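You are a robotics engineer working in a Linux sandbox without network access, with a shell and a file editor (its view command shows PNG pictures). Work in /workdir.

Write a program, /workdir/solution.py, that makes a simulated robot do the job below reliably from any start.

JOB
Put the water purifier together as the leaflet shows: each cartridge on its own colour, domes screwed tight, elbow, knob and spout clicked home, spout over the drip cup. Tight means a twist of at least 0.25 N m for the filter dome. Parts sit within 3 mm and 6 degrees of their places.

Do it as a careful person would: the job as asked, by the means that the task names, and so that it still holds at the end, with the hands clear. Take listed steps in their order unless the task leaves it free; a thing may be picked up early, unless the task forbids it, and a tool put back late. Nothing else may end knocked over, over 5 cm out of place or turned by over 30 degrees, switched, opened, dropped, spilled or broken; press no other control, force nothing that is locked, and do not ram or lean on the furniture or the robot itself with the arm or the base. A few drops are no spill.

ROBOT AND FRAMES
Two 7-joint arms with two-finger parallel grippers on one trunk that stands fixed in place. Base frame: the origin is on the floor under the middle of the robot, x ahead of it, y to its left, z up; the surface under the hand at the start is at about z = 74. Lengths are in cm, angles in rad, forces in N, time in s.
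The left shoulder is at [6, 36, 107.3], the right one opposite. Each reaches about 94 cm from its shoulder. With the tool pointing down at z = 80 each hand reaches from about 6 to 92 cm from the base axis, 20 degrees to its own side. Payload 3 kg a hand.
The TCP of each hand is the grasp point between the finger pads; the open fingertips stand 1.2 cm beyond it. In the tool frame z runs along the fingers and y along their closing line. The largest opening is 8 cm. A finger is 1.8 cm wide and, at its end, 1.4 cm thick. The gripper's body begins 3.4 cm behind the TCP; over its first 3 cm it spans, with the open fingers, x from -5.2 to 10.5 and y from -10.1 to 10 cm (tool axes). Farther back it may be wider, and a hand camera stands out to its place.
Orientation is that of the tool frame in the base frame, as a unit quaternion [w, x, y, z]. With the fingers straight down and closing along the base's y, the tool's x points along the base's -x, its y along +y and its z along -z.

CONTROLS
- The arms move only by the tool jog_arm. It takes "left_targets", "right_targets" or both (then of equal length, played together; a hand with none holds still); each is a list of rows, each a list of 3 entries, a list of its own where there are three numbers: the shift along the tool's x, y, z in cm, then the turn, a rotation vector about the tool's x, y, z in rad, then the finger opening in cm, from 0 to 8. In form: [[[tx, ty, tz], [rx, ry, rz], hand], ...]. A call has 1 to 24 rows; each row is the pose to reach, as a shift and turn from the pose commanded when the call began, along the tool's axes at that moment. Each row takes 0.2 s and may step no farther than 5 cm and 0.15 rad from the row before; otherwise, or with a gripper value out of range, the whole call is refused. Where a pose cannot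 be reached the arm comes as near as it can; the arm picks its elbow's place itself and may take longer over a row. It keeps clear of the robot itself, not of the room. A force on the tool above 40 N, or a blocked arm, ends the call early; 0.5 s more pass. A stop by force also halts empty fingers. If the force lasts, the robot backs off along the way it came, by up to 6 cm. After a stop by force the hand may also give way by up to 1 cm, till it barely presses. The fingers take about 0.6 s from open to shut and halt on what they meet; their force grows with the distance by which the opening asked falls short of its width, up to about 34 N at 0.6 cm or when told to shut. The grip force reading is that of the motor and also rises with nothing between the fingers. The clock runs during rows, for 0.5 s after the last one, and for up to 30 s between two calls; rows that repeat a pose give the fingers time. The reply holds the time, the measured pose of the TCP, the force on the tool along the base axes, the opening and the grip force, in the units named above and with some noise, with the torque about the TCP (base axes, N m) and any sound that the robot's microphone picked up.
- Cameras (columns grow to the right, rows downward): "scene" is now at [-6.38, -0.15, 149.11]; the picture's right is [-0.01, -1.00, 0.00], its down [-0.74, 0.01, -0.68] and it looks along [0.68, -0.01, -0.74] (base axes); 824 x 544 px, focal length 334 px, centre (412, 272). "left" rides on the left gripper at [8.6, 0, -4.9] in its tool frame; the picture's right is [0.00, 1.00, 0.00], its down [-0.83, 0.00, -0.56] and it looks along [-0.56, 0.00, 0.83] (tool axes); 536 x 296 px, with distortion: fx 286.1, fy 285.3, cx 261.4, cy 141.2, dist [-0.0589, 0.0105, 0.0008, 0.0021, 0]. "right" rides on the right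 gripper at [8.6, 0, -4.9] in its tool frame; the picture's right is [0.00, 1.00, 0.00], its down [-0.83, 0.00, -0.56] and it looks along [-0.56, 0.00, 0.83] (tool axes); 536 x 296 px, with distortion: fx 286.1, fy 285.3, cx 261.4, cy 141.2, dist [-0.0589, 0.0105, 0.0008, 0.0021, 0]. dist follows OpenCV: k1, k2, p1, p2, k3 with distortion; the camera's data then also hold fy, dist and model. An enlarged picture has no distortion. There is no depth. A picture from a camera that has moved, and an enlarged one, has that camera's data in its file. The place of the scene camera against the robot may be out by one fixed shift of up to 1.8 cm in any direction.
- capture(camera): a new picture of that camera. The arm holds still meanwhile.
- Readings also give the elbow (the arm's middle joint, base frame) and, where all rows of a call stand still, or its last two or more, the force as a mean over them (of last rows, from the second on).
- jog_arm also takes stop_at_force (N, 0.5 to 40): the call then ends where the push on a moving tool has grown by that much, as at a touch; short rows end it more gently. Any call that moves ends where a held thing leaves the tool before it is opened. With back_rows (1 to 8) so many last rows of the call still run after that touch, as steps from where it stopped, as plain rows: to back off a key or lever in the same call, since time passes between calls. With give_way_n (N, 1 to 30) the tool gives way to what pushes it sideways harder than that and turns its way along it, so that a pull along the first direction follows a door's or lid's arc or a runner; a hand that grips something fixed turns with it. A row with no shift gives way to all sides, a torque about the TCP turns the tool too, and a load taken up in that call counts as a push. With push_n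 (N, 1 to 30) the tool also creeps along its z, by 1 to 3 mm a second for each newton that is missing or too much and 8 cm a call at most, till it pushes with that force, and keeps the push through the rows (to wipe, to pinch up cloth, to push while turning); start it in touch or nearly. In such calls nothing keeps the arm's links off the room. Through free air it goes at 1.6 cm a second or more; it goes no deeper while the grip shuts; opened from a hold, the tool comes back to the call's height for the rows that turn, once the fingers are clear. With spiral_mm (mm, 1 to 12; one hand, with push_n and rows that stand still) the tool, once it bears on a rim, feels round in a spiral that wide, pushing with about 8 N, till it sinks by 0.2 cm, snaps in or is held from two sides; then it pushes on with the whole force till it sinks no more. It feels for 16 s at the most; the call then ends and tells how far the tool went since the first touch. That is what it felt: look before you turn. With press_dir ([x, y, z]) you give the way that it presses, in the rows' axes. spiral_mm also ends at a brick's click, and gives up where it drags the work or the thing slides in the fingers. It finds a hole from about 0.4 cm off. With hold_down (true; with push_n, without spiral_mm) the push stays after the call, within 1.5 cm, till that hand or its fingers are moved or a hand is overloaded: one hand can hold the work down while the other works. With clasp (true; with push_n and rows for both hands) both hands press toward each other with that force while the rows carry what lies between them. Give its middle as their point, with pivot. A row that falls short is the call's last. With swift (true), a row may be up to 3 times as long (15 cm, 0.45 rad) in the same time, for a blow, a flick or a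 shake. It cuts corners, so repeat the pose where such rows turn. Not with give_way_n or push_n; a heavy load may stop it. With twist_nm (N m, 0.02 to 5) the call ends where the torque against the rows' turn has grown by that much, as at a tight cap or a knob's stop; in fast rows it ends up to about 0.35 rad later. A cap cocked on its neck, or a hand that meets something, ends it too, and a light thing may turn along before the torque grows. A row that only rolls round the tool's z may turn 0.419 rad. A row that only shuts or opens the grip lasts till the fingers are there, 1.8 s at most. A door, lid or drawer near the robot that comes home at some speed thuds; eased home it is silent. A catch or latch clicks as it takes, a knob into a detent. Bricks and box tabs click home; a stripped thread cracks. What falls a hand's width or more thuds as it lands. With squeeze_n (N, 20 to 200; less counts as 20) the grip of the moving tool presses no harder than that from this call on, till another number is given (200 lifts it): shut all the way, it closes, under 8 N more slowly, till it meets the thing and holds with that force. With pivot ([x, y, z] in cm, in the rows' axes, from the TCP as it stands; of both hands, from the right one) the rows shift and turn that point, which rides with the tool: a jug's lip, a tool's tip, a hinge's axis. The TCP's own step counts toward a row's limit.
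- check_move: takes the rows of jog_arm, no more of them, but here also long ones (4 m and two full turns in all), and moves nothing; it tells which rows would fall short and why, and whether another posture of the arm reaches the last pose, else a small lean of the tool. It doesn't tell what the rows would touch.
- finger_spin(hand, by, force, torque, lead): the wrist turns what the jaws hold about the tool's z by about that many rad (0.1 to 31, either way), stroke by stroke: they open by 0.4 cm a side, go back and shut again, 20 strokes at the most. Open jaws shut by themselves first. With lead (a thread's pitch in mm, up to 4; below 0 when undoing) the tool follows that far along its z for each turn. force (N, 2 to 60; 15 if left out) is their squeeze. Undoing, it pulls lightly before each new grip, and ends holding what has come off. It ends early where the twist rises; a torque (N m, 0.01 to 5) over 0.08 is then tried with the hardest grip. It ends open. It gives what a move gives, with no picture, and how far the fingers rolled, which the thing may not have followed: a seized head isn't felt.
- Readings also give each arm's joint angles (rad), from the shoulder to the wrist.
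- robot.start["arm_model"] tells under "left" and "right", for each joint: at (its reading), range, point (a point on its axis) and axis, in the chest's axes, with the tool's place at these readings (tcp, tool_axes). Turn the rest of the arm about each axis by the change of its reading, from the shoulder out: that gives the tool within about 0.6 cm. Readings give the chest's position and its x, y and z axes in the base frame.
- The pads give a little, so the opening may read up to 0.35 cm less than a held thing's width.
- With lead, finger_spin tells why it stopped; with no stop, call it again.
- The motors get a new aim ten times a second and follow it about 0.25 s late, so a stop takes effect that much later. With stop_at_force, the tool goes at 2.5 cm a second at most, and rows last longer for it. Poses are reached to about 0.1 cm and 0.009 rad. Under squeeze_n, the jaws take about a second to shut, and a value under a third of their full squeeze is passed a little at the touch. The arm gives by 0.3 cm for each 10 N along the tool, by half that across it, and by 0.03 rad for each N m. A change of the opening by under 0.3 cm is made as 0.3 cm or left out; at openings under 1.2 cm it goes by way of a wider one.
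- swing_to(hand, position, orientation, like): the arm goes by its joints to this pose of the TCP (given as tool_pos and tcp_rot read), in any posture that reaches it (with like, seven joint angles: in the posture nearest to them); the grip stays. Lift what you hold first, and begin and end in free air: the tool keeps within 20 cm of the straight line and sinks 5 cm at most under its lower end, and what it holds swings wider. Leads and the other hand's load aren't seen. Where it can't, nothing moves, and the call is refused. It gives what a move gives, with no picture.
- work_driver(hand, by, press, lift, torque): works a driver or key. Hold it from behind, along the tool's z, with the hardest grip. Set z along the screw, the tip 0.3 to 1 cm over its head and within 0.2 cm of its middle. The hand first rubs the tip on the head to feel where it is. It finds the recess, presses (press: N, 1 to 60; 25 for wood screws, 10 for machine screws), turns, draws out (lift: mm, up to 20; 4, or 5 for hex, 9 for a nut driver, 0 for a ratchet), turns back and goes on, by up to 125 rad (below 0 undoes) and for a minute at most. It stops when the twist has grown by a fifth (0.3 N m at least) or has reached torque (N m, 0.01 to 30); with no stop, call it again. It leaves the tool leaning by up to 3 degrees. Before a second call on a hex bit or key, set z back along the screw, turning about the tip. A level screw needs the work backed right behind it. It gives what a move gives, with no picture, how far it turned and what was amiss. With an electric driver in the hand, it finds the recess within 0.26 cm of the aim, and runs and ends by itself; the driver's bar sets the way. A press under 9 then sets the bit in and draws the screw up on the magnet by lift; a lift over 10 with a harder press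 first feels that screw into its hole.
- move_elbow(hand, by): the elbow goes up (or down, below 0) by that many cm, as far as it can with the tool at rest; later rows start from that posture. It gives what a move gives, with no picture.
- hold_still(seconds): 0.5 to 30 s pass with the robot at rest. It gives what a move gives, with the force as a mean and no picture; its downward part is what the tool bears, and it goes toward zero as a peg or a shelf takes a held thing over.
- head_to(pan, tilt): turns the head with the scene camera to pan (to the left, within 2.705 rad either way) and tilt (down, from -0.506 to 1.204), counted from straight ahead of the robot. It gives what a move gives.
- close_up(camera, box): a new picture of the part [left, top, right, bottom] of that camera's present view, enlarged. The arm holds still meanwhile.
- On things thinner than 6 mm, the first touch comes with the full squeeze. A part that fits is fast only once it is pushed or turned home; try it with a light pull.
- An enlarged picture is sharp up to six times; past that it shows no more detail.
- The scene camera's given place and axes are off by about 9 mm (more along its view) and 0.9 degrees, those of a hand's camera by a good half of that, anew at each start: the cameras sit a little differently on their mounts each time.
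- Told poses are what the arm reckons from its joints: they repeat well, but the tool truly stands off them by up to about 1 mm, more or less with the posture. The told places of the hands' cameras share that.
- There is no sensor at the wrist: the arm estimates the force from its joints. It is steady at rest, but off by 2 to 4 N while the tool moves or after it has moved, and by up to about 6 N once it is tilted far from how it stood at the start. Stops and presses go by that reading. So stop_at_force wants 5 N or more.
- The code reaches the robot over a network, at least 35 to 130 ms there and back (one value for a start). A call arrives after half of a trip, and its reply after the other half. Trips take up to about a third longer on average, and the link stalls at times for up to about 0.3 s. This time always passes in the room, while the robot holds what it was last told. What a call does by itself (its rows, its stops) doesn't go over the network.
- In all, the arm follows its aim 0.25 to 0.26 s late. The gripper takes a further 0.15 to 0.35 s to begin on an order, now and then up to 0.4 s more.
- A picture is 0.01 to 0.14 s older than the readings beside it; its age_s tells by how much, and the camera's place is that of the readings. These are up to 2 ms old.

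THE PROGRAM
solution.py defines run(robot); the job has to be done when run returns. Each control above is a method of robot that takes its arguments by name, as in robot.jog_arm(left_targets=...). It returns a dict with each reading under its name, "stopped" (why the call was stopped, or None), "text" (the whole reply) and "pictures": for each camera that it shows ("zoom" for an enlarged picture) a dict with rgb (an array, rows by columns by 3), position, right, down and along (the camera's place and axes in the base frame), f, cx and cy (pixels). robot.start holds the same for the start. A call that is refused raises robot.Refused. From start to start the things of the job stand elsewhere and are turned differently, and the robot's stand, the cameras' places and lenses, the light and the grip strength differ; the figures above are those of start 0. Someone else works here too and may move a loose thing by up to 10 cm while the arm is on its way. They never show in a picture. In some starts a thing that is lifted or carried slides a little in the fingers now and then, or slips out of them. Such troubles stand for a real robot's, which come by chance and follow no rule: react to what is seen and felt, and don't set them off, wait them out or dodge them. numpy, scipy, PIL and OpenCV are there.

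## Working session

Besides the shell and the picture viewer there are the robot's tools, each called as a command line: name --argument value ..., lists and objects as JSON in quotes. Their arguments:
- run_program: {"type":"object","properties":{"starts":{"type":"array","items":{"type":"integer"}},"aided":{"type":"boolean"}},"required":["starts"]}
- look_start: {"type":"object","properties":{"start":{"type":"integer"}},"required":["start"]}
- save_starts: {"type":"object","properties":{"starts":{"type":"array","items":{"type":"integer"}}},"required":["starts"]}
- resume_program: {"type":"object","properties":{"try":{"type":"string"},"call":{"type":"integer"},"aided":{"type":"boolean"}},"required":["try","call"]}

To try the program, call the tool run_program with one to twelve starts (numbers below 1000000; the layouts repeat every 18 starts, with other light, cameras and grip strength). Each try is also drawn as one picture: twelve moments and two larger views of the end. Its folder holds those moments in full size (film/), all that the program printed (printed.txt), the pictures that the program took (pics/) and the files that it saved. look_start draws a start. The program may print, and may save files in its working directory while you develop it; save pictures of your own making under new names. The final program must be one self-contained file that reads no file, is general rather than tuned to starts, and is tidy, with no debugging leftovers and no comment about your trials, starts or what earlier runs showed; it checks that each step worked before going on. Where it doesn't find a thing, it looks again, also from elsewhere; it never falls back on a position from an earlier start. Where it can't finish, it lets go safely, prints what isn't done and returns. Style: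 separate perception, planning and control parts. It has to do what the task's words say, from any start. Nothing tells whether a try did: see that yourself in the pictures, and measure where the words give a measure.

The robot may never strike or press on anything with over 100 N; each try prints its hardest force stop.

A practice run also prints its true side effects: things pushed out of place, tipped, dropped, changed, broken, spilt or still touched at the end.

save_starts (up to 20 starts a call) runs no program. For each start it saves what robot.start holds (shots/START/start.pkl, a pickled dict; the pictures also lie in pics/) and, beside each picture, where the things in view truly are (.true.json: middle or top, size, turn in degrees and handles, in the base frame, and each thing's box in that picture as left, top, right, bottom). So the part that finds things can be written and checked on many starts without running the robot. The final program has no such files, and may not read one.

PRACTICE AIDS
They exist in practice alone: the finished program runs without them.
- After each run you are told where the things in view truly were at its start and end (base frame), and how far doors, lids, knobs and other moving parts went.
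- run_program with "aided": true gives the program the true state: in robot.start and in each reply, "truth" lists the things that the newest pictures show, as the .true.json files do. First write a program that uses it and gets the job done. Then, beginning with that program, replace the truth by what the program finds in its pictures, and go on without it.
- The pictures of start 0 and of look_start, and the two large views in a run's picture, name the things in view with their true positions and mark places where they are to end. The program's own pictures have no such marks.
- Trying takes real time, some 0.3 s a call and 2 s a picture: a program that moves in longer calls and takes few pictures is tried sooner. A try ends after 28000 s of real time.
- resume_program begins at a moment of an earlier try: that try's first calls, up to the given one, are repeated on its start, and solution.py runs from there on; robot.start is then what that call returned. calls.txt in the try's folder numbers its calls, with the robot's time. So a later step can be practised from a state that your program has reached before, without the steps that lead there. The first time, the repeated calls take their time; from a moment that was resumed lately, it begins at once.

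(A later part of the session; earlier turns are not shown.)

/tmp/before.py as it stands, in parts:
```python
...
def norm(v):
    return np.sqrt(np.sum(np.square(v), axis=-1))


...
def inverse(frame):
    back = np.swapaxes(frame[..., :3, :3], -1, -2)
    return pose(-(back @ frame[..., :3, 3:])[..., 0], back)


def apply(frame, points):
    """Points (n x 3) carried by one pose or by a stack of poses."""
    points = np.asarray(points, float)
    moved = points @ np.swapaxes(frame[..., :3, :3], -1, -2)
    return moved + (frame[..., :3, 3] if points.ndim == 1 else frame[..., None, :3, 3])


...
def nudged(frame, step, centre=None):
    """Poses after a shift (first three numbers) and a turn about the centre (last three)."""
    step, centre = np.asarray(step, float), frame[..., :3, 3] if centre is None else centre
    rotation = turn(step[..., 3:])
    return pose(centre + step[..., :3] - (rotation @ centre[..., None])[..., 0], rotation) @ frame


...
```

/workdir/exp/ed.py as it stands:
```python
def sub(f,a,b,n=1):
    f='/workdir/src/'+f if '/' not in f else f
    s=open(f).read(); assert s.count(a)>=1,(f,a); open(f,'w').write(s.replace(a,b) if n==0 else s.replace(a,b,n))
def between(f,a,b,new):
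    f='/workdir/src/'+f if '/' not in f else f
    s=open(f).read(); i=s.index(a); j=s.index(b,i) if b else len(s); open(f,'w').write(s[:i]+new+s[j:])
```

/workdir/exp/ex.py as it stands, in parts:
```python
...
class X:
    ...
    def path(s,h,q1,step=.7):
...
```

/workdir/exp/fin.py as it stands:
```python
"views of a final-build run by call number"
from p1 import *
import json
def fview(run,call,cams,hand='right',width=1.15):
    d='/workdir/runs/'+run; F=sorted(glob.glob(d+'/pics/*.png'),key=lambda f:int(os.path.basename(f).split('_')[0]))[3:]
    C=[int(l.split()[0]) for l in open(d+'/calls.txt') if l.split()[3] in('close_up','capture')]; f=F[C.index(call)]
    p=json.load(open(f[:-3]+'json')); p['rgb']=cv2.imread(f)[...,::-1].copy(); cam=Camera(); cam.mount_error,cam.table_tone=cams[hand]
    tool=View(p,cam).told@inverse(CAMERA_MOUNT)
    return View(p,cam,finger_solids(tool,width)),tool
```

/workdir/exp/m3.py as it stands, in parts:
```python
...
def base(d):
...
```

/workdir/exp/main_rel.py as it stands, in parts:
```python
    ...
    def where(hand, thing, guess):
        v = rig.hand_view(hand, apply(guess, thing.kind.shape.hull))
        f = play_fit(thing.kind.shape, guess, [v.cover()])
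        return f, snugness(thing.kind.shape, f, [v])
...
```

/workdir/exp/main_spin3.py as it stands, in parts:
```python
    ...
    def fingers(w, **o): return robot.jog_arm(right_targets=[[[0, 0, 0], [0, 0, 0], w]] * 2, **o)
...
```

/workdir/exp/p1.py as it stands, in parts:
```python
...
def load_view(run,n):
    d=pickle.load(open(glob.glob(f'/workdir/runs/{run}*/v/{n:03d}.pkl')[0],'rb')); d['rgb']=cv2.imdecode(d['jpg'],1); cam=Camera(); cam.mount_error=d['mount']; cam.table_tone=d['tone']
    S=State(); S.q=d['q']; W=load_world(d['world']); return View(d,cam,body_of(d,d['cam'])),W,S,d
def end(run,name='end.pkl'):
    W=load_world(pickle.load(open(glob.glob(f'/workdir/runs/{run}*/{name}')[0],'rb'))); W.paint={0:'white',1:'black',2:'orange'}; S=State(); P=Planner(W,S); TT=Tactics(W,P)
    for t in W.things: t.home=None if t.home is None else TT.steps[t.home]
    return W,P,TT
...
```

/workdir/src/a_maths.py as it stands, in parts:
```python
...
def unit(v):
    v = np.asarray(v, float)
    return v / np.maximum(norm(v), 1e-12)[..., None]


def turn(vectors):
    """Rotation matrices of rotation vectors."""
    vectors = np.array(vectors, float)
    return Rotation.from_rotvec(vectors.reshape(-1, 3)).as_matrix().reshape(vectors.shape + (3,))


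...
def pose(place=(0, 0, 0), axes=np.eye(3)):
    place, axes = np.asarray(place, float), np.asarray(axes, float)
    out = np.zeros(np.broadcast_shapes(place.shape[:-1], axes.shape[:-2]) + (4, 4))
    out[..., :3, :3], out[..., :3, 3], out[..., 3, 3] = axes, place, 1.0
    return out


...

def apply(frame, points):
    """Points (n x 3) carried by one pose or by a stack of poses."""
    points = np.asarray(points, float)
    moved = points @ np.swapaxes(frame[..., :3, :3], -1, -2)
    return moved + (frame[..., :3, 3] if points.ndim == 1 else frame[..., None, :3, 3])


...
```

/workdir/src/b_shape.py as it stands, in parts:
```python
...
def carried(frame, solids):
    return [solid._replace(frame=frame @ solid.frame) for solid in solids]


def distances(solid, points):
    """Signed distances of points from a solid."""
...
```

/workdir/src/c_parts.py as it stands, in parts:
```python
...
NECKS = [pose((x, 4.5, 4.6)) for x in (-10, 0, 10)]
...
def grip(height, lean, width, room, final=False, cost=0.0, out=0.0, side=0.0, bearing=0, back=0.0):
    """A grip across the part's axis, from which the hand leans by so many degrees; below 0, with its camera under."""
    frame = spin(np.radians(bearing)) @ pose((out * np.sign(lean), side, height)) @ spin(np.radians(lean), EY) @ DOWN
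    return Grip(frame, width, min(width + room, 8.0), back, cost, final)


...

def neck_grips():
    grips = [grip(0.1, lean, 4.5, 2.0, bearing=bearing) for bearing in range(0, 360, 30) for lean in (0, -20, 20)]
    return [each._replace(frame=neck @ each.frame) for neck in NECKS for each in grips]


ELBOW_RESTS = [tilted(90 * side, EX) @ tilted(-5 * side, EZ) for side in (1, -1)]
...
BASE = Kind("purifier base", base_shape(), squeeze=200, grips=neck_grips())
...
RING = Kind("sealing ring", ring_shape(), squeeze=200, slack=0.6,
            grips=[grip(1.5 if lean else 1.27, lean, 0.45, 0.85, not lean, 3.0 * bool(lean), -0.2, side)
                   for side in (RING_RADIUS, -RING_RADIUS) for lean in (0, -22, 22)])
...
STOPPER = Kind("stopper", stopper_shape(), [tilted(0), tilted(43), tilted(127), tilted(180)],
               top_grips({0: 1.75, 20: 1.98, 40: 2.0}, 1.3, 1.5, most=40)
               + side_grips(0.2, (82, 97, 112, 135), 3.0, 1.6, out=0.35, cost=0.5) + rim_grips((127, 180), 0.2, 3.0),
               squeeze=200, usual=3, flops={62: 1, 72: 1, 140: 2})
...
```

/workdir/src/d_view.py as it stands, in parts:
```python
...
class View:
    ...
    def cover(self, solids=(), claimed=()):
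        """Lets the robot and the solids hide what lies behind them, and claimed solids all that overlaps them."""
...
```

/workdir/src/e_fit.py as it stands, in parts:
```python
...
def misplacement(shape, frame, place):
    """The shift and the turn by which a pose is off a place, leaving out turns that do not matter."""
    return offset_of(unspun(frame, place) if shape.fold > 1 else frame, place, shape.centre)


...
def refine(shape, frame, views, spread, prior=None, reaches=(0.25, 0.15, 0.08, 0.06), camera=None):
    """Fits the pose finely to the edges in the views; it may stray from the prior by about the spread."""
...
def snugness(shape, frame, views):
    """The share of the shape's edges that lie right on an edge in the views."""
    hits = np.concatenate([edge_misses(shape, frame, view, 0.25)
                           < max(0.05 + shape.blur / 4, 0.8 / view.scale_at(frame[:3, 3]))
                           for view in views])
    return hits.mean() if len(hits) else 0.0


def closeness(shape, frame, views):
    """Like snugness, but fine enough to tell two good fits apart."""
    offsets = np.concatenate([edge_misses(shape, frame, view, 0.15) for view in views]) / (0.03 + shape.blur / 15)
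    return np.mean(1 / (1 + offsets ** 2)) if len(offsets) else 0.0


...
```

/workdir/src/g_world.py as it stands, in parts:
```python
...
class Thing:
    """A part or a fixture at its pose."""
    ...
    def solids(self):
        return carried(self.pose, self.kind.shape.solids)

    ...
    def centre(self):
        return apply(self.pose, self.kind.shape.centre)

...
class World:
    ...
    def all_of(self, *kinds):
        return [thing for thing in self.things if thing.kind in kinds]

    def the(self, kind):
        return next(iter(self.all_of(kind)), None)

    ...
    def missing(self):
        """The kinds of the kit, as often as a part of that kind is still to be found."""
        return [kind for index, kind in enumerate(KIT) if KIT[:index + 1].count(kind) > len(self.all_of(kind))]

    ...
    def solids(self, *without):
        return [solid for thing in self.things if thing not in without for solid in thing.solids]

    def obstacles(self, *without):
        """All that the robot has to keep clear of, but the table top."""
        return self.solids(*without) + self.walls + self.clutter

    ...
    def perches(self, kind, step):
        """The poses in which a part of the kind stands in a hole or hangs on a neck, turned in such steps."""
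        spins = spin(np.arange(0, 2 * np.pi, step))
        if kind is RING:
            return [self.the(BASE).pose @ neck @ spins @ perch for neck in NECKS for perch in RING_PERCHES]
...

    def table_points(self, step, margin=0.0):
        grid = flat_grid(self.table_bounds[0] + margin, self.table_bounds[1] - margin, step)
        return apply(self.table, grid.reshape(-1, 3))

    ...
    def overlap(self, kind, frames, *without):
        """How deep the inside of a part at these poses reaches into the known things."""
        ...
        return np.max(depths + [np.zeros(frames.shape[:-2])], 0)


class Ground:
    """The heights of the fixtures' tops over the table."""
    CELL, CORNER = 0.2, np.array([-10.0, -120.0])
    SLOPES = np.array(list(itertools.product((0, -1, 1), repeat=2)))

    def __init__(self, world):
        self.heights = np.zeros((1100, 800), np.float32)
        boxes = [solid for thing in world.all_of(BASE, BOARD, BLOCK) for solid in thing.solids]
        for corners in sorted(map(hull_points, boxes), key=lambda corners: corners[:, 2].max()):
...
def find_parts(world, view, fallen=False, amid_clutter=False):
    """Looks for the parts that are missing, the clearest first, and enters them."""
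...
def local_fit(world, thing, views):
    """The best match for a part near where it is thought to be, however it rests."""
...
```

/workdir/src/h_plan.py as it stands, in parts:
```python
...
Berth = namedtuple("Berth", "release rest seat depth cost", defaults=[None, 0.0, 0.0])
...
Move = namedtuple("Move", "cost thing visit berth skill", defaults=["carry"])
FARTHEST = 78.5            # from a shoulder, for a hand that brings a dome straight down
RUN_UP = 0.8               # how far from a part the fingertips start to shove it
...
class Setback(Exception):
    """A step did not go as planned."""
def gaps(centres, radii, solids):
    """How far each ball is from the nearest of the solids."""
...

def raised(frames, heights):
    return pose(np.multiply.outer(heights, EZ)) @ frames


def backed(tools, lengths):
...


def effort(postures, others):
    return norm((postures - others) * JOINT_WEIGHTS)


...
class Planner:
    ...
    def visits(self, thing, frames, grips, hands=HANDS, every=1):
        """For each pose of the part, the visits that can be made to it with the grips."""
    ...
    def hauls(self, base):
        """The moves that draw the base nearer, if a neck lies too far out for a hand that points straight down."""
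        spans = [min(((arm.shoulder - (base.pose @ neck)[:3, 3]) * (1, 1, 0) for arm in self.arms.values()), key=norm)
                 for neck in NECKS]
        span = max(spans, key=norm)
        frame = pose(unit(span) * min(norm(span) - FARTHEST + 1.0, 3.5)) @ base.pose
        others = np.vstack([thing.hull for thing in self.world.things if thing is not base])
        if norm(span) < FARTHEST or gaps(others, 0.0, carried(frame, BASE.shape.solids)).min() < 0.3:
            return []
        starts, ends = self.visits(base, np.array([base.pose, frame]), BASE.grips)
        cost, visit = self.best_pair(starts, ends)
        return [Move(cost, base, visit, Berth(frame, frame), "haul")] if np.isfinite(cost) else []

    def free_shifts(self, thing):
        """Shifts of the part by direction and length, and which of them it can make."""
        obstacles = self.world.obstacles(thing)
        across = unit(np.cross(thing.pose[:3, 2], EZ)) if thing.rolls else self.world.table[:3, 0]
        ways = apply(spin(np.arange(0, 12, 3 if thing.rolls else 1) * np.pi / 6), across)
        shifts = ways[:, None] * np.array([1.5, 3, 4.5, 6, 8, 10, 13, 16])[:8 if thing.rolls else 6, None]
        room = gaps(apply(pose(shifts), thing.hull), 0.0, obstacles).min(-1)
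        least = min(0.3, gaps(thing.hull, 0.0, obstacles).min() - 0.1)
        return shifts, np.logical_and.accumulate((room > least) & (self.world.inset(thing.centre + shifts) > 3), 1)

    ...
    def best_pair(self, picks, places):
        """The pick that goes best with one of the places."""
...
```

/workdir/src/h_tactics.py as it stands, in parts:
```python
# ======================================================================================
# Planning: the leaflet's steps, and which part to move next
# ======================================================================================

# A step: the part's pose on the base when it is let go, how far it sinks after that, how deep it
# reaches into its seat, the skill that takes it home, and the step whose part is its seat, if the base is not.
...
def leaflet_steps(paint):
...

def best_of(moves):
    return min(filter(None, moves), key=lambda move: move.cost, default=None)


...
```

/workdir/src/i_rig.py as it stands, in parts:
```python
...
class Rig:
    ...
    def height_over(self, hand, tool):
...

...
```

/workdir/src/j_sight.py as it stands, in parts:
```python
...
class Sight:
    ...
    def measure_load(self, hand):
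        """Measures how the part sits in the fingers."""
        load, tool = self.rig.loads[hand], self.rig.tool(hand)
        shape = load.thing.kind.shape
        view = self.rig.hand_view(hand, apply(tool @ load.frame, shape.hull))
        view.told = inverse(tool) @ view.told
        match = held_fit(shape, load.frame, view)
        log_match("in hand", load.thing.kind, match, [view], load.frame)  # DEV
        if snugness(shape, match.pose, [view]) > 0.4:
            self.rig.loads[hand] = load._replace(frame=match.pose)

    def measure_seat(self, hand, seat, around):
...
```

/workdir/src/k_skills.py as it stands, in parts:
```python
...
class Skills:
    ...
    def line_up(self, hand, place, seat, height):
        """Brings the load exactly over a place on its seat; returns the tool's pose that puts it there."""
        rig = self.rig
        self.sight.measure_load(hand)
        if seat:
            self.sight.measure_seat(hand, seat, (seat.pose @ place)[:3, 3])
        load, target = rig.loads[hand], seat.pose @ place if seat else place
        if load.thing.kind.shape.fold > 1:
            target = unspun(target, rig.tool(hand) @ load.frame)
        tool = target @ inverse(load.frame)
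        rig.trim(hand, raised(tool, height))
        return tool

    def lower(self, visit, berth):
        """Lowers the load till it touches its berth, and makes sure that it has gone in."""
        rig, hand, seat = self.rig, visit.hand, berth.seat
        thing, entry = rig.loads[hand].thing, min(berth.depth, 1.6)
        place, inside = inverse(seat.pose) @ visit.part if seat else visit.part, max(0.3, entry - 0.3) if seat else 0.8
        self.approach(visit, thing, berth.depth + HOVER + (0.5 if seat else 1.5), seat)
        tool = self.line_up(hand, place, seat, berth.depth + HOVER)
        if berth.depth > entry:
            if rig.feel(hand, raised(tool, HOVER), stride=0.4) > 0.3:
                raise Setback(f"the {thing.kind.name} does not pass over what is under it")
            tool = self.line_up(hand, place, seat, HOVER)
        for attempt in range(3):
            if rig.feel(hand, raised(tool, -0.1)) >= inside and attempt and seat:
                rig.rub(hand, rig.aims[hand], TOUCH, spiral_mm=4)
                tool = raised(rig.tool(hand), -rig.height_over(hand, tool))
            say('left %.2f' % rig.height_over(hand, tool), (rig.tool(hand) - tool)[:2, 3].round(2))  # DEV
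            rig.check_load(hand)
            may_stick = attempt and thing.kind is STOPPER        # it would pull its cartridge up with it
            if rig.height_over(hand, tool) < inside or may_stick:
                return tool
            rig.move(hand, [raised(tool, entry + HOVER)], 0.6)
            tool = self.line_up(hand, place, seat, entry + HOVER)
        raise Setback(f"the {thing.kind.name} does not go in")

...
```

View /workdir/pics/s.png

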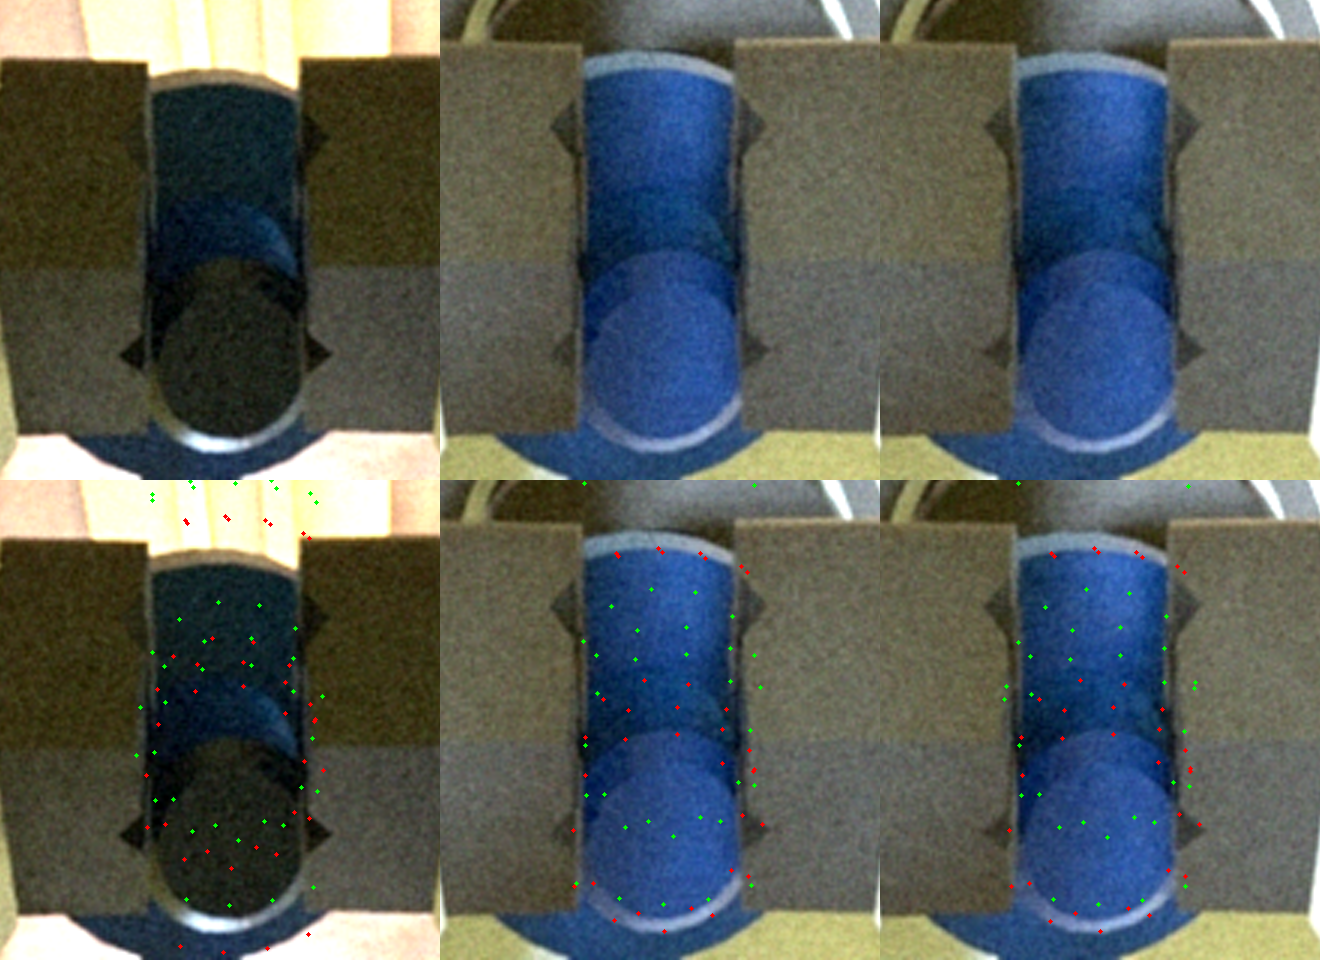

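```bash
cd /workdir; ./exp/t <<'EOF'
from fin import *
cams=pickle.load(open('/workdir/runs/048_start209/world.pkl','rb'))['cams']; W,P,TT=end('048_start209','world.pkl'); R='047_start209'
t=min(W.all_of(STOPPER),key=lambda t:norm(t.centre[:2]-(52.7,-40.8))); sh=STOPPER.shape
vs=[fview(R,c,cams,width=2.8)[0].cover(W.obstacles(t)) for c in (317,319,322,324)]
m=local_fit(W,t,vs[:2]); t.pose=m.pose; print([round(snugness(sh,m.pose,[v]),2) for v in vs])
tool=fview(R,324,cams)[1]; tool=backed(raised(tool,-3),-1.5); F0=inverse(STOPPER.grips[3].frame)
print(misplacement(sh,inverse(tool)@t.pose,F0).round(2))
# best free fit
v,tool=fview(R,334,cams); v.told=inverse(tool)@v.told; v2,tool2=fview(R,329,cams); v2.told=inverse(tool2)@v2.told
res=[]
for x in (-.9,-.6,-.3):
  for z in (-.6,-.3,0,.3):
    for tip in (-.3,-.15,0,.15):
        f=refine(sh,nudged(F0,np.array([x,0,z,0,tip,0]),apply(F0,sh.centre)),[v,v2],(.2,.04,.2,.015,.1,.015)); res.append((closeness(sh,f,[v,v2]),misplacement(sh,f,F0).round(2).tolist()))
for r in sorted(res)[::-1][:8]: print(r)
import re
for f in sorted(glob.glob('/workdir/runs/0*/log.txt')):
    r=f.split('/')[-2]
    if int(r[:3])<37: continue
    for blk in re.split(r'\n(?= *\d+ PLAN)',open(f).read())[1:]:
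        m=re.match(r' *\d+ PLAN (.*) \| (stopper) [\d.]+ (\w+) grip (3) lean (\d+) carry goal',blk)
        if m: print(r,m[5],re.findall(r'\n *\d+ left (-?[\d.]+)',blk),re.findall(r'in hand #(\d+).* sn([\d.]+).*moved (.*)',blk)[1:2])
EOF
```

```text
[np.float64(0.83), np.float64(0.96), np.float64(0.7), np.float64(0.77)]
[ 0.1  -0.21 -0.21  0.    0.    0.  ]
(np.float64(0.6143003377164377), [-0.91, -0.04, -0.11, 0.0, 0.02, 0.0])
(np.float64(0.6059033032883011), [-0.76, -0.01, 0.03, -0.0, 0.18, -0.0])
(np.float64(0.6027125247773674), [-0.81, -0.02, -0.01, -0.0, 0.13, -0.0])
(np.float64(0.5999666678180708), [-0.88, -0.04, -0.14, 0.0, 0.01, 0.0])
(np.float64(0.593824310106904), [-0.63, -0.03, -0.17, 0.0, 0.1, 0.0])
(np.float64(0.5924777702062004), [-0.32, -0.04, 0.19, -0.0, -0.1, -0.0])
(np.float64(0.5890510884501426), [-0.62, -0.05, -0.09, -0.0, -0.41, -0.0])
(np.float64(0.586672300770188), [-0.9, -0.01, -0.56, -0.01, -0.13, -0.01])
037_start85 40 ['0.57'] [('190', '0.84', '[0.02, 0.01, -0.02, 0.12, 0.45, 0.1]')]
040_start109 40 ['0.58'] [('158', '0.64', '[0.01, -0.01, 0.02, -0.06, 0.17, -0.05]')]
040_start114 40 ['0.43'] [('139', '0.71', '[-0.06, -0.02, -0.04, -0.08, -0.05, -0.07]')]
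040_start114 40 ['0.32'] [('152', '0.70', '[-0.01, -0.02, 0.02, -0.02, 0.82, -0.01]')]
040_start115 41 ['0.57'] [('145', '0.72', '[-0.0, 0.01, -0.01, -0.03, 0.24, -0.03]')]
040_start115 40 ['0.55'] [('158', '0.74', '[-0.02, 0.01, -0.05, 0.12, -0.07, 0.1]')]
040_start127 40 ['0.60'] [('172', '0.67', '[0.01, 0.03, 0.01, 0.01, 0.5, 0.01]')]
040_start133 42 ['0.58'] [('149', '0.72', '[0.01, -0.01, 0.05, -0.01, 0.2, -0.01]')]
040_start133 40 ['0.45'] [('162', '0.82', '[-0.01, 0.0, -0.01, 0.07, 0.64, 0.06]')]
041_start109 40 ['0.57'] [('172', '0.72', '[-0.03, 0.02, 0.01, -0.02, 0.01, -0.02]')]
041_start135 10 ['0.60'] [('178', '0.86', '[-0.02, 0.01, -0.07, -0.02, 0.22, -0.01]')]
041_start136 41 ['0.54'] [('128', '0.74', '[-0.02, 0.01, 0.06, 0.02, 0.0, 0.02]')]
041_start136 38 ['0.55'] [('157', '0.78', '[0.01, -0.03, 0.05, -0.15, 0.24, -0.12]')]
042_start139 40 ['0.46'] [('182', '0.71', '[-0.0, 0.02, -0.05, 0.07, 0.61, 0.06]')]
042_start142 40 ['0.41'] [('157', '0.66', '[-0.01, -0.02, -0.01, -0.21, 0.32, -0.17]')]
```

```bash
cd /workdir; ./exp/t <<'EOF' | cut -c1-210
import glob,re,numpy as np
n=0
for f in sorted(glob.glob('/workdir/runs/0*/log.txt')):
    r=f.split('/')[-2]
    if int(r[:3])<36: continue
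    for blk in re.split(r'\n(?= *\d+ PLAN)',open(f).read())[1:]:
        m=re.match(r' *\d+ PLAN (.*) \| (.*) [\d.]+ (\w+) grip (\d+) lean (\d+) carry (\S+)',blk)
        if not m: continue
        n+=1
        H=[(float(s),np.array(eval(x))) for s,x in re.findall(r'in hand.* sn([\d.]+).*moved (.*)',blk)]
        big=[(i,s,x[[0,2,4]].tolist()) for i,(s,x) in enumerate(H) if np.linalg.norm(x[:3])>.3 or abs(x[4])>5 or s<.5]
        sb=re.findall(r'SETBACK (.*)',blk)
        if big or any('left the tool' in s or 'slipped' in s for s in sb): print(r[:3],r[9:],m[2].split()[-1],m[4],m[6][:4],big[:2],re.findall(r'\n *\d+ left (-?[\d.]+)',blk),[s[-70:-45] if 'left the' in s else s[:40] for s in sb])
print(n)
EOF
```

```text
036 91 stopper 2 goal [(1, 0.95, [0.2, 0.38, 0.24])] ['0.46'] []
036 92 spout 9 ([65 [(0, 0.91, [-0.14, 0.11, 5.87])] ['1.12', '0.01'] []
036 93 ring 3 goal [(0, 0.9, [0.03, 0.35, 0.48])] ['-0.09'] []
036 93 ring 0 goal [] [] ['e held thing left the too']
036 93 dome 0 goal [] [] [' held thing left the tool']
036 93 dome 32 ([36 [] [] ['e held thing left the too']
036 93 spout 46 ([68 [] [] [' held thing left the tool']
036 93 spout 2 ([59 [] [] [' held thing left the tool']
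036 93 spout 8 goal [(0, 0.7, [0.01, 0.3, -1.17]), (1, 0.98, [0.16, -0.52, 0.73])] ['0.37'] []
036 97 cartridge 0 goal [] [] [' held thing left the tool']
036 97 stopper 3 goal [(1, 0.79, [0.57, -0.42, -8.64]), (4, 0.84, [-0.67, 0.36, 1.46])] ['1.26', '0.94', '0.76', '0.34'] ['the stopper does not go in']
036 97 cartridge 4 ([51 [] [] ['e held thing left the too']
036 97 cartridge 0 goal [(5, 0.98, [0.02, -1.66, -0.1]), (6, 0.91, [0.04, -0.62, -0.03])] ['1.75', '1.59', '1.48', '1.05', '1.64', '1.09', '1.08', '1.12'] ['the black cartridge does not go in']
036 98 dome 22 ([51 [(0, 0.85, [0.15, -0.26, 0.89])] ['0.09'] []
036 98 dome 7 ([69 [(0, 0.88, [0.38, -0.18, -0.52])] ['0.46'] []
037 85 dome 7 ([65 [(0, 0.75, [0.3, -0.16, -0.34]), (1, 0.52, [-0.27, 0.14, 0.66])] ['0.12'] []
037 85 cup 4 goal [(1, 0.86, [0.22, 0.43, 2.87])] ['-0.00'] ['no drip grid can be seen']
037 86 cartridge 0 goal [] [] [' held thing left the tool']
037 86 dome 0 goal [(0, 0.38, [-0.01, -0.01, 0.5]), (1, 0.39, [0.03, 0.01, 1.11])] ['0.39'] []
037 86 dome 7 ([52 [(0, 0.8, [0.4, -0.22, -0.35])] ['0.48'] []
037 86 elbow 19 goal [] [] [' held thing left the tool']
037 86 cup 5 ([50 [(0, 0.89, [-0.27, 0.36, 1.26])] ['0.01'] []
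037 89 dome 6 ([59 [] [] [' held thing left the tool']
037 89 dome 7 ([59 [(0, 0.8, [0.41, -0.22, -0.13])] ['0.50'] []
037 89 knob 0 goal [] [] ['e held thing left the too']
037 89 knob 19 ([60 [(0, 0.85, [0.23, -0.46, 0.44])] ['0.11'] []
037 89 knob 9 ([74 [] [] [' held thing left the tool']
037 89 elbow 19 goal [(1, 0.92, [0.34, 0.23, -0.91])] ['0.05'] []
037 99 dome 28 ([33 [(1, 0.7, [0.04, 0.6, 6.18])] ['-0.05'] []
037 99 stopper 4 goal [] [] [' held thing left the tool']
040 109 ring 3 goal [(0, 0.86, [0.01, 0.31, 0.53])] ['-0.07'] []
040 109 ring 3 goal [(0, 0.38, [0.19, 0.03, -3.16]), (1, 0.43, [-0.23, -0.07, -7.57])] ['0.08'] []
040 109 dome 8 ([40 [(0, 0.54, [-0.29, 0.09, 2.79])] ['0.17'] []
040 109 dome 0 goal [(2, 0.49, [0.02, -0.04, -0.38])] ['-0.08'] []
040 109 grid 3 goal [(2, 0.73, [0.06, -0.04, 6.93])] ['0.46', '0.08'] ['the drip grid is not home']
040 109 cup 0 goal [(0, 0.48, [0.45, -0.21, 3.04]), (2, 0.49, [-0.02, 0.01, 2.18])] ['0.31', '0.09'] []
040 109 grid 0 goal [(0, 0.79, [0.24, -0.19, 0.66])] ['-0.06'] []
040 113 dome 8 ([43 [] [] [' held thing left the tool']
040 113 spout 40 ([36 [(0, 0.96, [-0.0, -0.05, -8.12])] ['-0.09'] ['the spout cannot be put there as it is h']
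040 127 dome 7 ([40 [(0, 0.92, [0.34, -0.18, -0.99])] ['0.46'] []
040 133 dome 7 ([51 [(0, 0.85, [0.32, -0.15, -0.85])] ['0.34'] []
040 133 dome 7 ([51 [(0, 0.81, [0.34, -0.17, -1.0])] ['0.38'] []
040 133 dome 7 ([51 [(0, 0.78, [0.34, -0.18, -0.53])] ['0.46'] []
040 133 spout 41 ([49 [(1, 0.98, [0.53, -0.39, -0.71])] ['0.32'] []
041 109 ring 3 goal [(0, 0.84, [-0.13, -0.06, 5.22])] ['0.15'] []
041 109 ring 3 ([49 [] [] [' held thing left the tool']
041 109 cartridge 0 goal [] [] [' held thing left the tool']
041 109 dome 11 ([35 [(1, 0.77, [-0.51, -0.03, 0.25])] ['-0.06'] []
041 109 dome 6 ([40 [(0, 0.34, [-0.07, -0.04, -0.13]), (1, 0.4, [-0.02, 0.03, -1.66])] ['-0.04'] []
041 109 spout 2 ([57 [] [] [' held thing left the tool']
041 109 spout 0 goal [] [] [' held thing left the tool']
041 134 stopper 1 goal [(0, 0.88, [-0.0, 0.11, 6.27])] ['0.54'] []
041 134 dome 0 goal [(0, 0.43, [0.02, 0.0, 0.1]), (1, 0.42, [-0.02, -0.01, -0.75])] ['1.09', '1.14', '1.15'] ['the filter dome does not pass over what ']
041 134 spout 8 goal [(0, 0.98, [0.21, -0.22, 0.81])] ['0.41'] []
041 135 ring 0 goal [(0, 0.72, [-0.05, -0.29, -8.6])] ['0.28'] []
041 135 cartridge 0 goal [(1, 0.95, [0.07, 0.51, 1.18])] ['0.93'] []
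041 135 knob 4 goal [(0, 0.89, [-0.3, 0.15, 1.83])] ['0.49'] []
041 136 ring 3 goal [(0, 0.89, [-0.13, 0.34, 1.32])] ['-0.09'] []
041 136 dome 11 ([36 [(0, 0.95, [0.27, -0.22, 1.22])] ['-0.12'] []
041 136 dome 7 ([38 [(0, 0.78, [0.32, -0.18, -0.06])] ['0.48'] []
041 138 cartridge 0 goal [] [] [' held thing left the tool']
041 138 stopper 2 goal [(0, 0.93, [-0.25, 0.31, -3.87])] ['0.33'] []
041 138 elbow 18 ([61 [] [] [' held thing left the tool']
041 138 elbow 19 goal [(0, 0.86, [-0.3, -0.08, 2.22])] ['0.14'] []
042 139 dome 7 ([65 [(0, 0.82, [0.3, -0.15, -1.24])] ['0.45'] []
042 140 dome 6 ([45 [] [] [' held thing left the tool']
042 141 cartridge 0 goal [] [] ['e held thing left the too', 'no orange cartridge can be taken to its ']
042 142 dome 7 ([48 [(1, 0.89, [0.41, -0.22, -0.06])] ['0.51'] []
042 143 ring 3 goal [] [] [' held thing left the tool', 'no sealing ring can be seen', 'no sealing ring can be seen']
042 143 cartridge 0 goal [(0, 0.94, [-0.0, 0.31, 0.42])] ['-0.02'] []
042 143 dome 12 ([65 [(1, 0.7, [0.1, 0.33, 3.95])] ['-0.04'] []
042 143 spout 2 ([71 [] [] [' held thing left the tool']
042 144 spout 1 ([54 [(1, 0.9, [0.21, -0.23, -6.29])] ['1.03', '0.13'] []
046 135 cup 2 goal [(0, 0.75, [-0.04, 0.58, 0.78])] ['-0.01'] []
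748
```

```bash
cd /workdir; cp -r src exp/old/src_ctx14; sed -n '/^def misplacement/,/^$/p;/^def offset_of/,/^$/p' src/*.py; sed -n 1,30p src/c_parts.py; sed -n '/^def best_fit/,/^$/p;/^def distinct/,/^$/p' src/e_fit.py; cat exp/ed.py; grep -n "overlap(\|perches(" src/*.py exp/*.py | cut -c1-140; sed -n '/^def dome_shape/,/^Grip = /p' src/c_parts.py | grep -n "finish\|cylinder(\|^def "
```

```text
def offset_of(frame, reference, centre):
    """The shift of the centre and the turn that lead from the reference to the pose."""
    return np.r_[apply(frame, centre) - apply(reference, centre), turn_vector(frame[:3, :3] @ reference[:3, :3].T)]

def misplacement(shape, frame, place):
    """The shift and the turn by which a pose is off a place, leaving out turns that do not matter."""
    return offset_of(unspun(frame, place) if shape.fold > 1 else frame, place, shape.centre)

# ======================================================================================
# The kit: what its parts look like, how they come to rest and how they can be gripped
# ======================================================================================

# Places on the purifier's base, from the middle of its footprint: x to the right, y to the back.
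DECK = 2.8
NECKS = [pose((x, 4.5, 4.6)) for x in (-10, 0, 10)]
ELBOW_SOCKET, SPOUT_SOCKET = pose((-11.5, -5.3, 4.2)), pose((11.5, -5.3, 4.2))
KNOB_STEM, CUP_RIM = pose((-4.5, -5.3, 3.2)), pose((4.0, -5.3, DECK))
PAINT_RADII = (3.1, 3.7)
BOARD_HOLES = [pose((x, 0, 1.75)) for x in (14.8, 20.0, 25.2)]
BLOCK_HOLES = [pose((0, y, 2.17)) for y in (-3.35, 3.35)]
RING_RADIUS, RING_WALL = 2.55, 0.52
CARTRIDGE_HEIGHT, DOME_HEIGHT, CUP_HEIGHT, GRID_STEP = 8.5, 12.4, 1.8, 0.6
DOME_SINK = 1.3                           # how far a dome goes down its neck
THREAD, LEAD = 0.92, 0.3 / (2 * np.pi)    # how much of that it is screwed, and how much for each radian


def base_shape():
    shape = Shape(blur=0.15).box((-14.85, -9.35, 0), (14.85, 9.35, DECK), "deck", sharp=False)
    solids = [cuboid((-15, -9.5, 0), (15, 9.5, DECK - 0.2))]
    for neck in NECKS:
        for radius in PAINT_RADII:
            shape.circle(radius, -1.78, neck)
        shape.lathe([(2.27, -1.8), (2.27, -0.2), (2.1, 0), (0, 0)], None, neck, soft=(0, 1))
        shape.lathe([(0.55, 0), (0.55, 1.2), (0.3, 1.6), (0, 1.6)], None, neck, soft=(0, 1))
        solids += [cylinder(2.27, -1.8, 0, neck), cylinder(0.55, 0, 1.6, neck)]
    for socket in (ELBOW_SOCKET, SPOUT_SOCKET):
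        shape.lathe([(1.2, -1.4), (1.2, 0), (0.85, 0), (0.62, -0.3), (0.62, -1.4)], None, socket, soft=(3, 4))
        solids.append(cylinder(1.2, -1.4, 0, socket))
def distinct(shape, poses, values, count, apart):
    """The best poses that differ from each other by that much at some point of the shape."""
    probes = shape.centre + shape.size * np.array([EZ, -EZ] + ([] if shape.fold > 1 else [EX]))
    order = np.argsort(-values)
    marks, chosen = apply(poses[order], probes), []
    while len(order) and len(chosen) < count:
        chosen.append(order[0])
        keep = norm(marks - marks[0]).max(1) > apart
        order, marks = order[keep], marks[keep]
    return poses[chosen]

def best_fit(shape, guesses, views, spread, count=4):
    """The best match that grows from the best few of the guesses, which may be off by the spread."""
    coarse = max(1.2 * spread[0], 0.15)
    values = scores(shape, guesses, views, coarse)[0]
    tolerances = np.geomspace(coarse, 0.12, 5 if coarse < 0.6 else 7)
    starts = climb(shape, distinct(shape, guesses, values, count, 0.6 + 0.1 * shape.size), views, spread, tolerances)
    values = scores(shape, starts, views, 0.12)[0]
    fits = [refine(shape, start, views, 1.5 * np.asarray(spread)) for start in starts[values >= 0.8 * values.max()]]
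    return max((judged(shape, frame, views) for frame in fits), key=lambda match: match.score)

def sub(f,a,b,n=1):
    f='/workdir/src/'+f if '/' not in f else f
    s=open(f).read(); assert s.count(a)>=1,(f,a); open(f,'w').write(s.replace(a,b) if n==0 else s.replace(a,b,n))
def between(f,a,b,new):
    f='/workdir/src/'+f if '/' not in f else f
    s=open(f).read(); i=s.index(a); j=s.index(b,i) if b else len(s); open(f,'w').write(s[:i]+new+s[j:])
src/g_world.py:113:    def perches(self, kind, step):
src/g_world.py:128:    def overlap(self, kind, frames, *without):
src/g_world.py:307:                frames = np.concatenate([frames, *world.perches(kind, 0.12) * (fallen or kind.plug)])
src/g_world.py:310:            frames = guesses[kind][world.overlap(kind, guesses[kind]) < 0.3]
src/g_world.py:316:                if match.score < least or match.share < 0.4 or world.overlap(kind, match.pose) > 0.5:
src/g_world.py:334:        guesses += [frames for frames in world.perches(kind, 0.08)
1:def dome_shape():
5:    return shape.finish(cylinder(2.77, 0, DOME_HEIGHT))
8:def knob_shape():
11:    return shape.finish(cylinder(1.46, 0, 1.95))
14:def elbow_shape():
20:    return shape.finish(cylinder(0.55, -1.2, 0), cylinder(1.05, 0, 3.3), cylinder(0.78, 0, 2.8, outlet))
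23:def cup_shape():
25:    return Shape(ROUND).lathe(profile, "slate").finish(cylinder(2.7, 0, CUP_HEIGHT))
28:def grid_shape():
34:    return shape.finish(cylinder(2.3, 0, GRID_STEP), cylinder(2.7, GRID_STEP, 0.9), cylinder(0.6, 0.9, 2.15))
37:def spout_shape():
43:    solids = [cylinder(0.5, -1.2, 0), cylinder(2.1, 0, 0.32), cylinder(1.15, 0.32, 2.43)]
47:        solids.append(cylinder(0.45, 0, length, frame))
48:    return shape.finish(*solids)
```

```bash
cd /workdir; ./exp/t <<'EOF'
from ed import *
s=open('/workdir/src/h_tactics.py').read(); i=s.index('# A step:'); j=s.index('def best_of')
steps=s[i:j]
open('/workdir/src/h_tactics.py','w').write((s[:i]+'\n'+s[j:]).replace("# Planning: the leaflet's steps, and which part to move next","# Planning: which part to move next"))
open('/workdir/src/c_parts.py','a').write('\n'+steps.rstrip()+'\n')
sub('c_parts.py','''def neck_grips():
    grips = [grip(0.1, lean, 4.5, 2.0, bearing=bearing) for bearing in range(0, 360, 30) for lean in (0, -20, 20)]
    return [each._replace(frame=neck @ each.frame) for neck in NECKS for each in grips]
''','''def neck_grips():
    """Grips on the base's middle neck; drawn by an outer one, the base would only turn."""
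    grips = [grip(0.1, lean, 4.5, 2.0, bearing=bearing) for bearing in range(0, 360, 30) for lean in (0, -20, 20)]
    return [each._replace(frame=NECKS[1] @ each.frame) for each in grips]
''')
sub('g_world.py','''    def table_points(''','''    def seats(self, kind):
        """The poses in which a part of the kind stands at one of its places on the base, home or not quite."""
        return np.vstack([raised(self.the(BASE).pose @ step.place, np.arange(-step.sink, 1.0, 0.25))
                          for step in leaflet_steps(self.paint) if step.kind is kind])

    def table_points(''')
between('g_world.py','    def overlap(','class Ground','''    def overlap(self, kind, frames):
        """How deep the inside of a part at these poses reaches into the known things, unless they are its seat."""
        inside = [solid.frame[:3, 3] for solid in kind.shape.solids if solid.frame[2, 3] > 0]
        points = apply(frames, kind.shape.hull if kind is RING else np.array(inside))
        seated = norm(frames[..., None, :3, 3] - self.seats(kind)[:, :3, 3]).min(-1) < 0.4
        return np.where(seated, 0.0, np.max([-distances(solid, points).min(-1) for solid in self.solids()], 0))


''')
sub('g_world.py','''                frames = np.concatenate([frames, *world.perches(kind, 0.12) * (fallen or kind.plug)])
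''','''                frames = np.concatenate([frames, *world.perches(kind, 0.12) * (fallen or kind.plug),
                                         *[world.seats(kind)] * fallen])
''')
sub('g_world.py','''        guesses += [frames for frames in world.perches(kind, 0.08)
''','''        guesses += [frames for frames in (*world.perches(kind, 0.08), *world.seats(kind)[:, None])
''')
# raised/backed are plain geometry
s=open('/workdir/src/h_plan.py').read(); i=s.index('def raised('); j=s.index('def effort(')
open('/workdir/src/h_plan.py','w').write(s[:i]+s[j:]); geo=s[i:j]
sub('a_maths.py','def apply(',geo+'def apply(')
sub('h_plan.py','FARTHEST = 78.5            # from a shoulder, for a hand that brings a dome straight down','FARTHEST = 77.6            # from a shoulder, for a hand that brings a dome straight down, less a margin')
between('h_plan.py','        frame = pose(unit(span) * min(','    def free_shifts','''        others = np.vstack([thing.hull for thing in self.world.things if thing is not base])
        for spare in (0.6, 0.2) if norm(span) > FARTHEST else ():
            frame = pose(unit(span) * min(norm(span) - FARTHEST + spare, 3.5)) @ base.pose
            if gaps(others, 0.0, carried(frame, BASE.shape.solids)).min() > 0.3:
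                cost, visit = self.best_pair(*self.visits(base, np.array([base.pose, frame]), BASE.grips))
                if np.isfinite(cost):
                    return [Move(cost, base, visit, Berth(frame, frame), "haul")]
        return []

''')
sub('j_sight.py','''        """Measures how the part sits in the fingers."""''','''        """Measures how the part sits in the fingers; tells whether that is sure, as it may not be after a slide."""''')
sub('j_sight.py','''        if snugness(shape, match.pose, [view]) > 0.4:
            self.rig.loads[hand] = load._replace(frame=match.pose)
''','''        snug, slide = snugness(shape, match.pose, [view]), misplacement(shape, match.pose, inverse(load.grip.frame))
        if snug > 0.4:
            self.rig.loads[hand] = load._replace(frame=match.pose)
        return snug > 0.7 or norm(slide[:3]) < 0.35
''')
sub('k_skills.py','''        self.sight.measure_load(hand)
        if seat:
''','''        if not self.sight.measure_load(hand) and seat:
            raise Setback(f"the {rig.loads[hand].thing.kind.name} has slid in the fingers")
        if seat:
''')
sub('k_skills.py','''            if rig.height_over(hand, tool) < inside or may_stick:
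''','''            if rig.height_over(hand, tool) < (entry + 0.3 if may_stick else inside):
''')
EOF
python3 build.py; cat exp/data.py | head -20; sed -n 1,12p src/h_tactics.py; grep -n "^def " src/a_maths.py | tr '\n' ' '
```

```text
from dev import *
def dataset(n):
    "layout n (0..17): scene picture, tiles, hand pictures, truth list"
    d=glob.glob(f'/workdir/runs/01[34]_start{n+18}')[0]; P=pickle.load(open(d+'/pics.pkl','rb')); T={}
    import json
    al=[t for p in P for t in (p['truth'] or [])]
    for c in ['scene','left','right']: al+=json.load(open(f'/workdir/shots/{n}/pics/000_{c}.true.json'))['things']
    for t in al:
        if not any(k[0]==t['name'] and norm(np.subtract(k[1],t['centre']))<1.5 for k in T): T[(t['name'],tuple(t['centre']))]=t
    return P[0],[p for p in P if p['tag']=='tile'],{p['cam']:p for p in P if p['tag']=='hand'},list(T.values())
def shrink(p,k):
    m=cv2.resize(p['rgb'],None,fx=k,fy=k,interpolation=cv2.INTER_AREA); return dict(p,rgb=m,f=p['f']*k,cx=p['cx']*k,cy=p['cy']*k)
def draw(view,items,k=1,box=None,col=(0,255,0)):
    m=np.clip(view.rgb.astype(float)*200/np.percentile(view.rgb,98),0,255).astype(np.uint8); o=np.zeros(2)
    if box is not None:
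        x0,y0,x1,y1=[int(max(0,b)) for b in box]; m=m[y0:y1,x0:x1]; o=np.array([x0,y0])
    m=cv2.resize(m,None,fx=k,fy=k,interpolation=cv2.INTER_CUBIC)
    for sh,T in items:
        e=sh.outline(apply(inverse(T),view.eye)); uv,d=view.project(apply(T,e[:,:3]))
        for u in uv[(d>1)&(np.abs(uv)<9000).all(1)]: cv2.circle(m,tuple(np.round(((u-o+.5)*k-.5)*4).astype(int)),3,col,-1,cv2.LINE_AA,2)
# ======================================================================================
# Planning: which part to move next
# ======================================================================================


def best_of(moves):
    return min(filter(None, moves), key=lambda move: move.cost, default=None)


def dearer(move, extra):
    return move and move._replace(cost=move.cost + extra)

27:def norm(v): 31:def unit(v): 36:def turn(vectors): 42:def turn_vector(matrices): 48:def pose(place=(0, 0, 0), axes=np.eye(3)): 55:def spin(angle, axis=EZ): 60:def inverse(frame): 65:def raised(frames, heights): 69:def backed(tools, lengths): 73:def apply(frame, points): 80:def frame_along(axis, origin=(0, 0, 0)): 87:def nudged(frame, step, centre=None): 94:def blend(start, end, shares): 101:def unspun(frame, like): 107:def angle_between(a, b): 111:def ramp(value, zero, one): 
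```

```bash
cd /workdir; cat > exp/seats.py <<'EOF'
"a fitted part is forgotten: does the search find it again? / an empty seat: is anything found there?"
from p1 import *
def scenes(run):
    out=[]
    for f in sorted(glob.glob(f'/workdir/runs/{run}/v/*.pkl')):
        if os.path.getsize(f)>250000 and pickle.load(open(f,'rb'))['cam']=='scene': out.append(int(f[-7:-4]))
    return out
for run in sys.argv[1:]:
    for n in scenes(run)[1:]:
        v,W,S,d=load_view(run,n); W.paint={0:'white',1:'black',2:'orange'}; steps=leaflet_steps(W.paint); all_=list(W.things)
        homes=[t for t in W.things if t.home is not None]; k=len(homes); s=''; t0=time.time()
        if W.missing(): W.things=all_=all_+[Thing(m,pose((0,200+20*i,74))) for i,m in enumerate(W.missing())]
        for t in sorted(homes,key=lambda t:-t.home)[:6 if k==17 else 1]:
            W.things=[x for x in all_ if x is not t]; find_parts(W,v,True); new=[x for x in W.things if x not in all_]
            s+=' %s:%s'%(t.kind.name[-5:],'%.2f/%.2f'%(new[0].score,norm(new[0].centre-t.centre)) if new else 'NONE')
        if k<17:
            t=[x for x in all_ if x.home is None and x.kind is steps[k].kind][0]
            W.things=[x for x in all_ if x is not t]; W.mirages=[t]; find_parts(W,v,True); new=[x for x in W.things if x not in all_]
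            s+=' | empty %s: %s'%(t.kind.name[-5:],'%.2f at %.1f from seat'%(new[0].score,norm(new[0].pose[:3,3]-W.seats(t.kind)[:,:3,3]).min()) if new else 'none')
        print(run,n,k,s,'%.0fs'%(time.time()-t0),flush=True)
EOF
cd exp; export OMP_NUM_THREADS=1 OPENBLAS_NUM_THREADS=1; (timeout 550 python3 seats.py 037_start89 037_start99 042_start144 041_start138 > /tmp/a.txt 2>&1 &) ; timeout 550 python3 seats.py 041_start109 040_start127 037_start86 042_start143 > /tmp/b.txt 2>&1; sleep 5; cat /tmp/a.txt /tmp/b.txt | cut -c1-200
```

```text
037_start89 159 8  opper:NONE | empty opper: none 2s
037_start89 234 10   dome:NONE | empty  dome: none 27s
037_start89 258 11   dome:0.46/27.58 | empty  dome: 0.46 at 15.2 from seat 27s
037_start89 281 11   dome:NONE | empty  dome: none 24s
037_start89 299 12   dome:NONE | empty knob: 0.43 at 18.5 from seat 13s
037_start89 317 12   dome:NONE | empty knob: 0.47 at 43.4 from seat 13s
037_start89 452 17  spout:0.28/0.05  grid:NONE p cup:0.29/0.78 elbow:0.37/0.08 knob:0.42/0.69  dome:0.28/0.10 50s
037_start99 49 0  | empty  ring: none 2s
037_start99 191 8  opper:0.32/38.26 | empty opper: 0.30 at 29.1 from seat 2s
037_start99 292 13  knob:0.58/0.48 | empty elbow: none 9s
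037_start99 378 17  spout:0.28/0.13  grid:0.28/65.20 p cup:0.55/0.85 elbow:0.57/0.16 knob:0.52/0.17  dome:NONE 49s
042_start144 140 6  ridge:0.48/0.08 | empty opper: 0.67 at 35.0 from seat 2s
042_start144 363 17  spout:0.28/0.26  grid:0.28/68.59 p cup:0.42/3.58 elbow:0.56/0.13 knob:0.39/0.11  dome:NONE 50s
041_start138 86 3   ring:0.39/0.12 | empty ridge: 0.51 at 19.8 from seat 8s
041_start138 278 13  knob:0.40/0.02 | empty elbow: 0.36 at 34.9 from seat 9s
041_start109 84 2   ring:0.86/41.59 | empty  ring: 0.86 at 32.5 from seat 1s
041_start109 103 3   ring:0.45/0.07 | empty ridge: 0.61 at 38.6 from seat 10s
041_start109 301 13  knob:0.41/0.04 | empty elbow: 0.50 at 29.3 from seat 9s
041_start109 360 16   grid:0.28/36.56 | empty spout: 0.28 at 43.1 from seat 27s
041_start109 380 16   grid:NONE | empty spout: 0.28 at 43.9 from seat 24s
041_start109 408 17  spout:0.28/0.11  grid:NONE p cup:0.42/17.33 elbow:0.41/0.07 knob:0.40/0.06  dome:NONE 54s
040_start127 163 7  opper:NONE | empty opper: 0.74 at 35.6 from seat 2s
040_start127 376 17  spout:0.28/0.10  grid:0.28/23.17 p cup:0.53/1.02 elbow:0.59/0.04 knob:0.53/0.07  dome:0.40/0.02 50s
037_start86 114 5  ridge:0.51/0.18 | empty ridge: 0.78 at 48.1 from seat 5s
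037_start86 288 13  knob:0.55/0.01 | empty elbow: 0.65 at 29.4 from seat 9s
037_start86 369 17  spout:0.28/0.18  grid:NONE p cup:0.57/0.88 elbow:0.56/0.17 knob:0.55/0.11  dome:NONE 53s
042_start143 87 2   ring:0.34/10.37 | empty  ring: 0.32 at 0.4 from seat 1s
042_start143 102 2   ring:0.31/10.37 | empty  ring: 0.32 at 0.3 from seat 2s
042_start143 117 2   ring:0.32/0.10 | empty  ring: 0.32 at 0.3 from seat 2s
042_start143 129 2   ring:0.37/0.11 | empty  ring: none 2s
042_start143 133 2   ring:0.40/0.10 | empty  ring: none 2s
042_start143 399 16   grid:NONE | empty spout: 0.28 at 37.4 from seat 24s
042_start143 425 17  spout:0.28/0.11  grid:NONE p cup:0.29/0.83 elbow:0.40/0.15 knob:0.42/0.12  dome:NONE 50s
```

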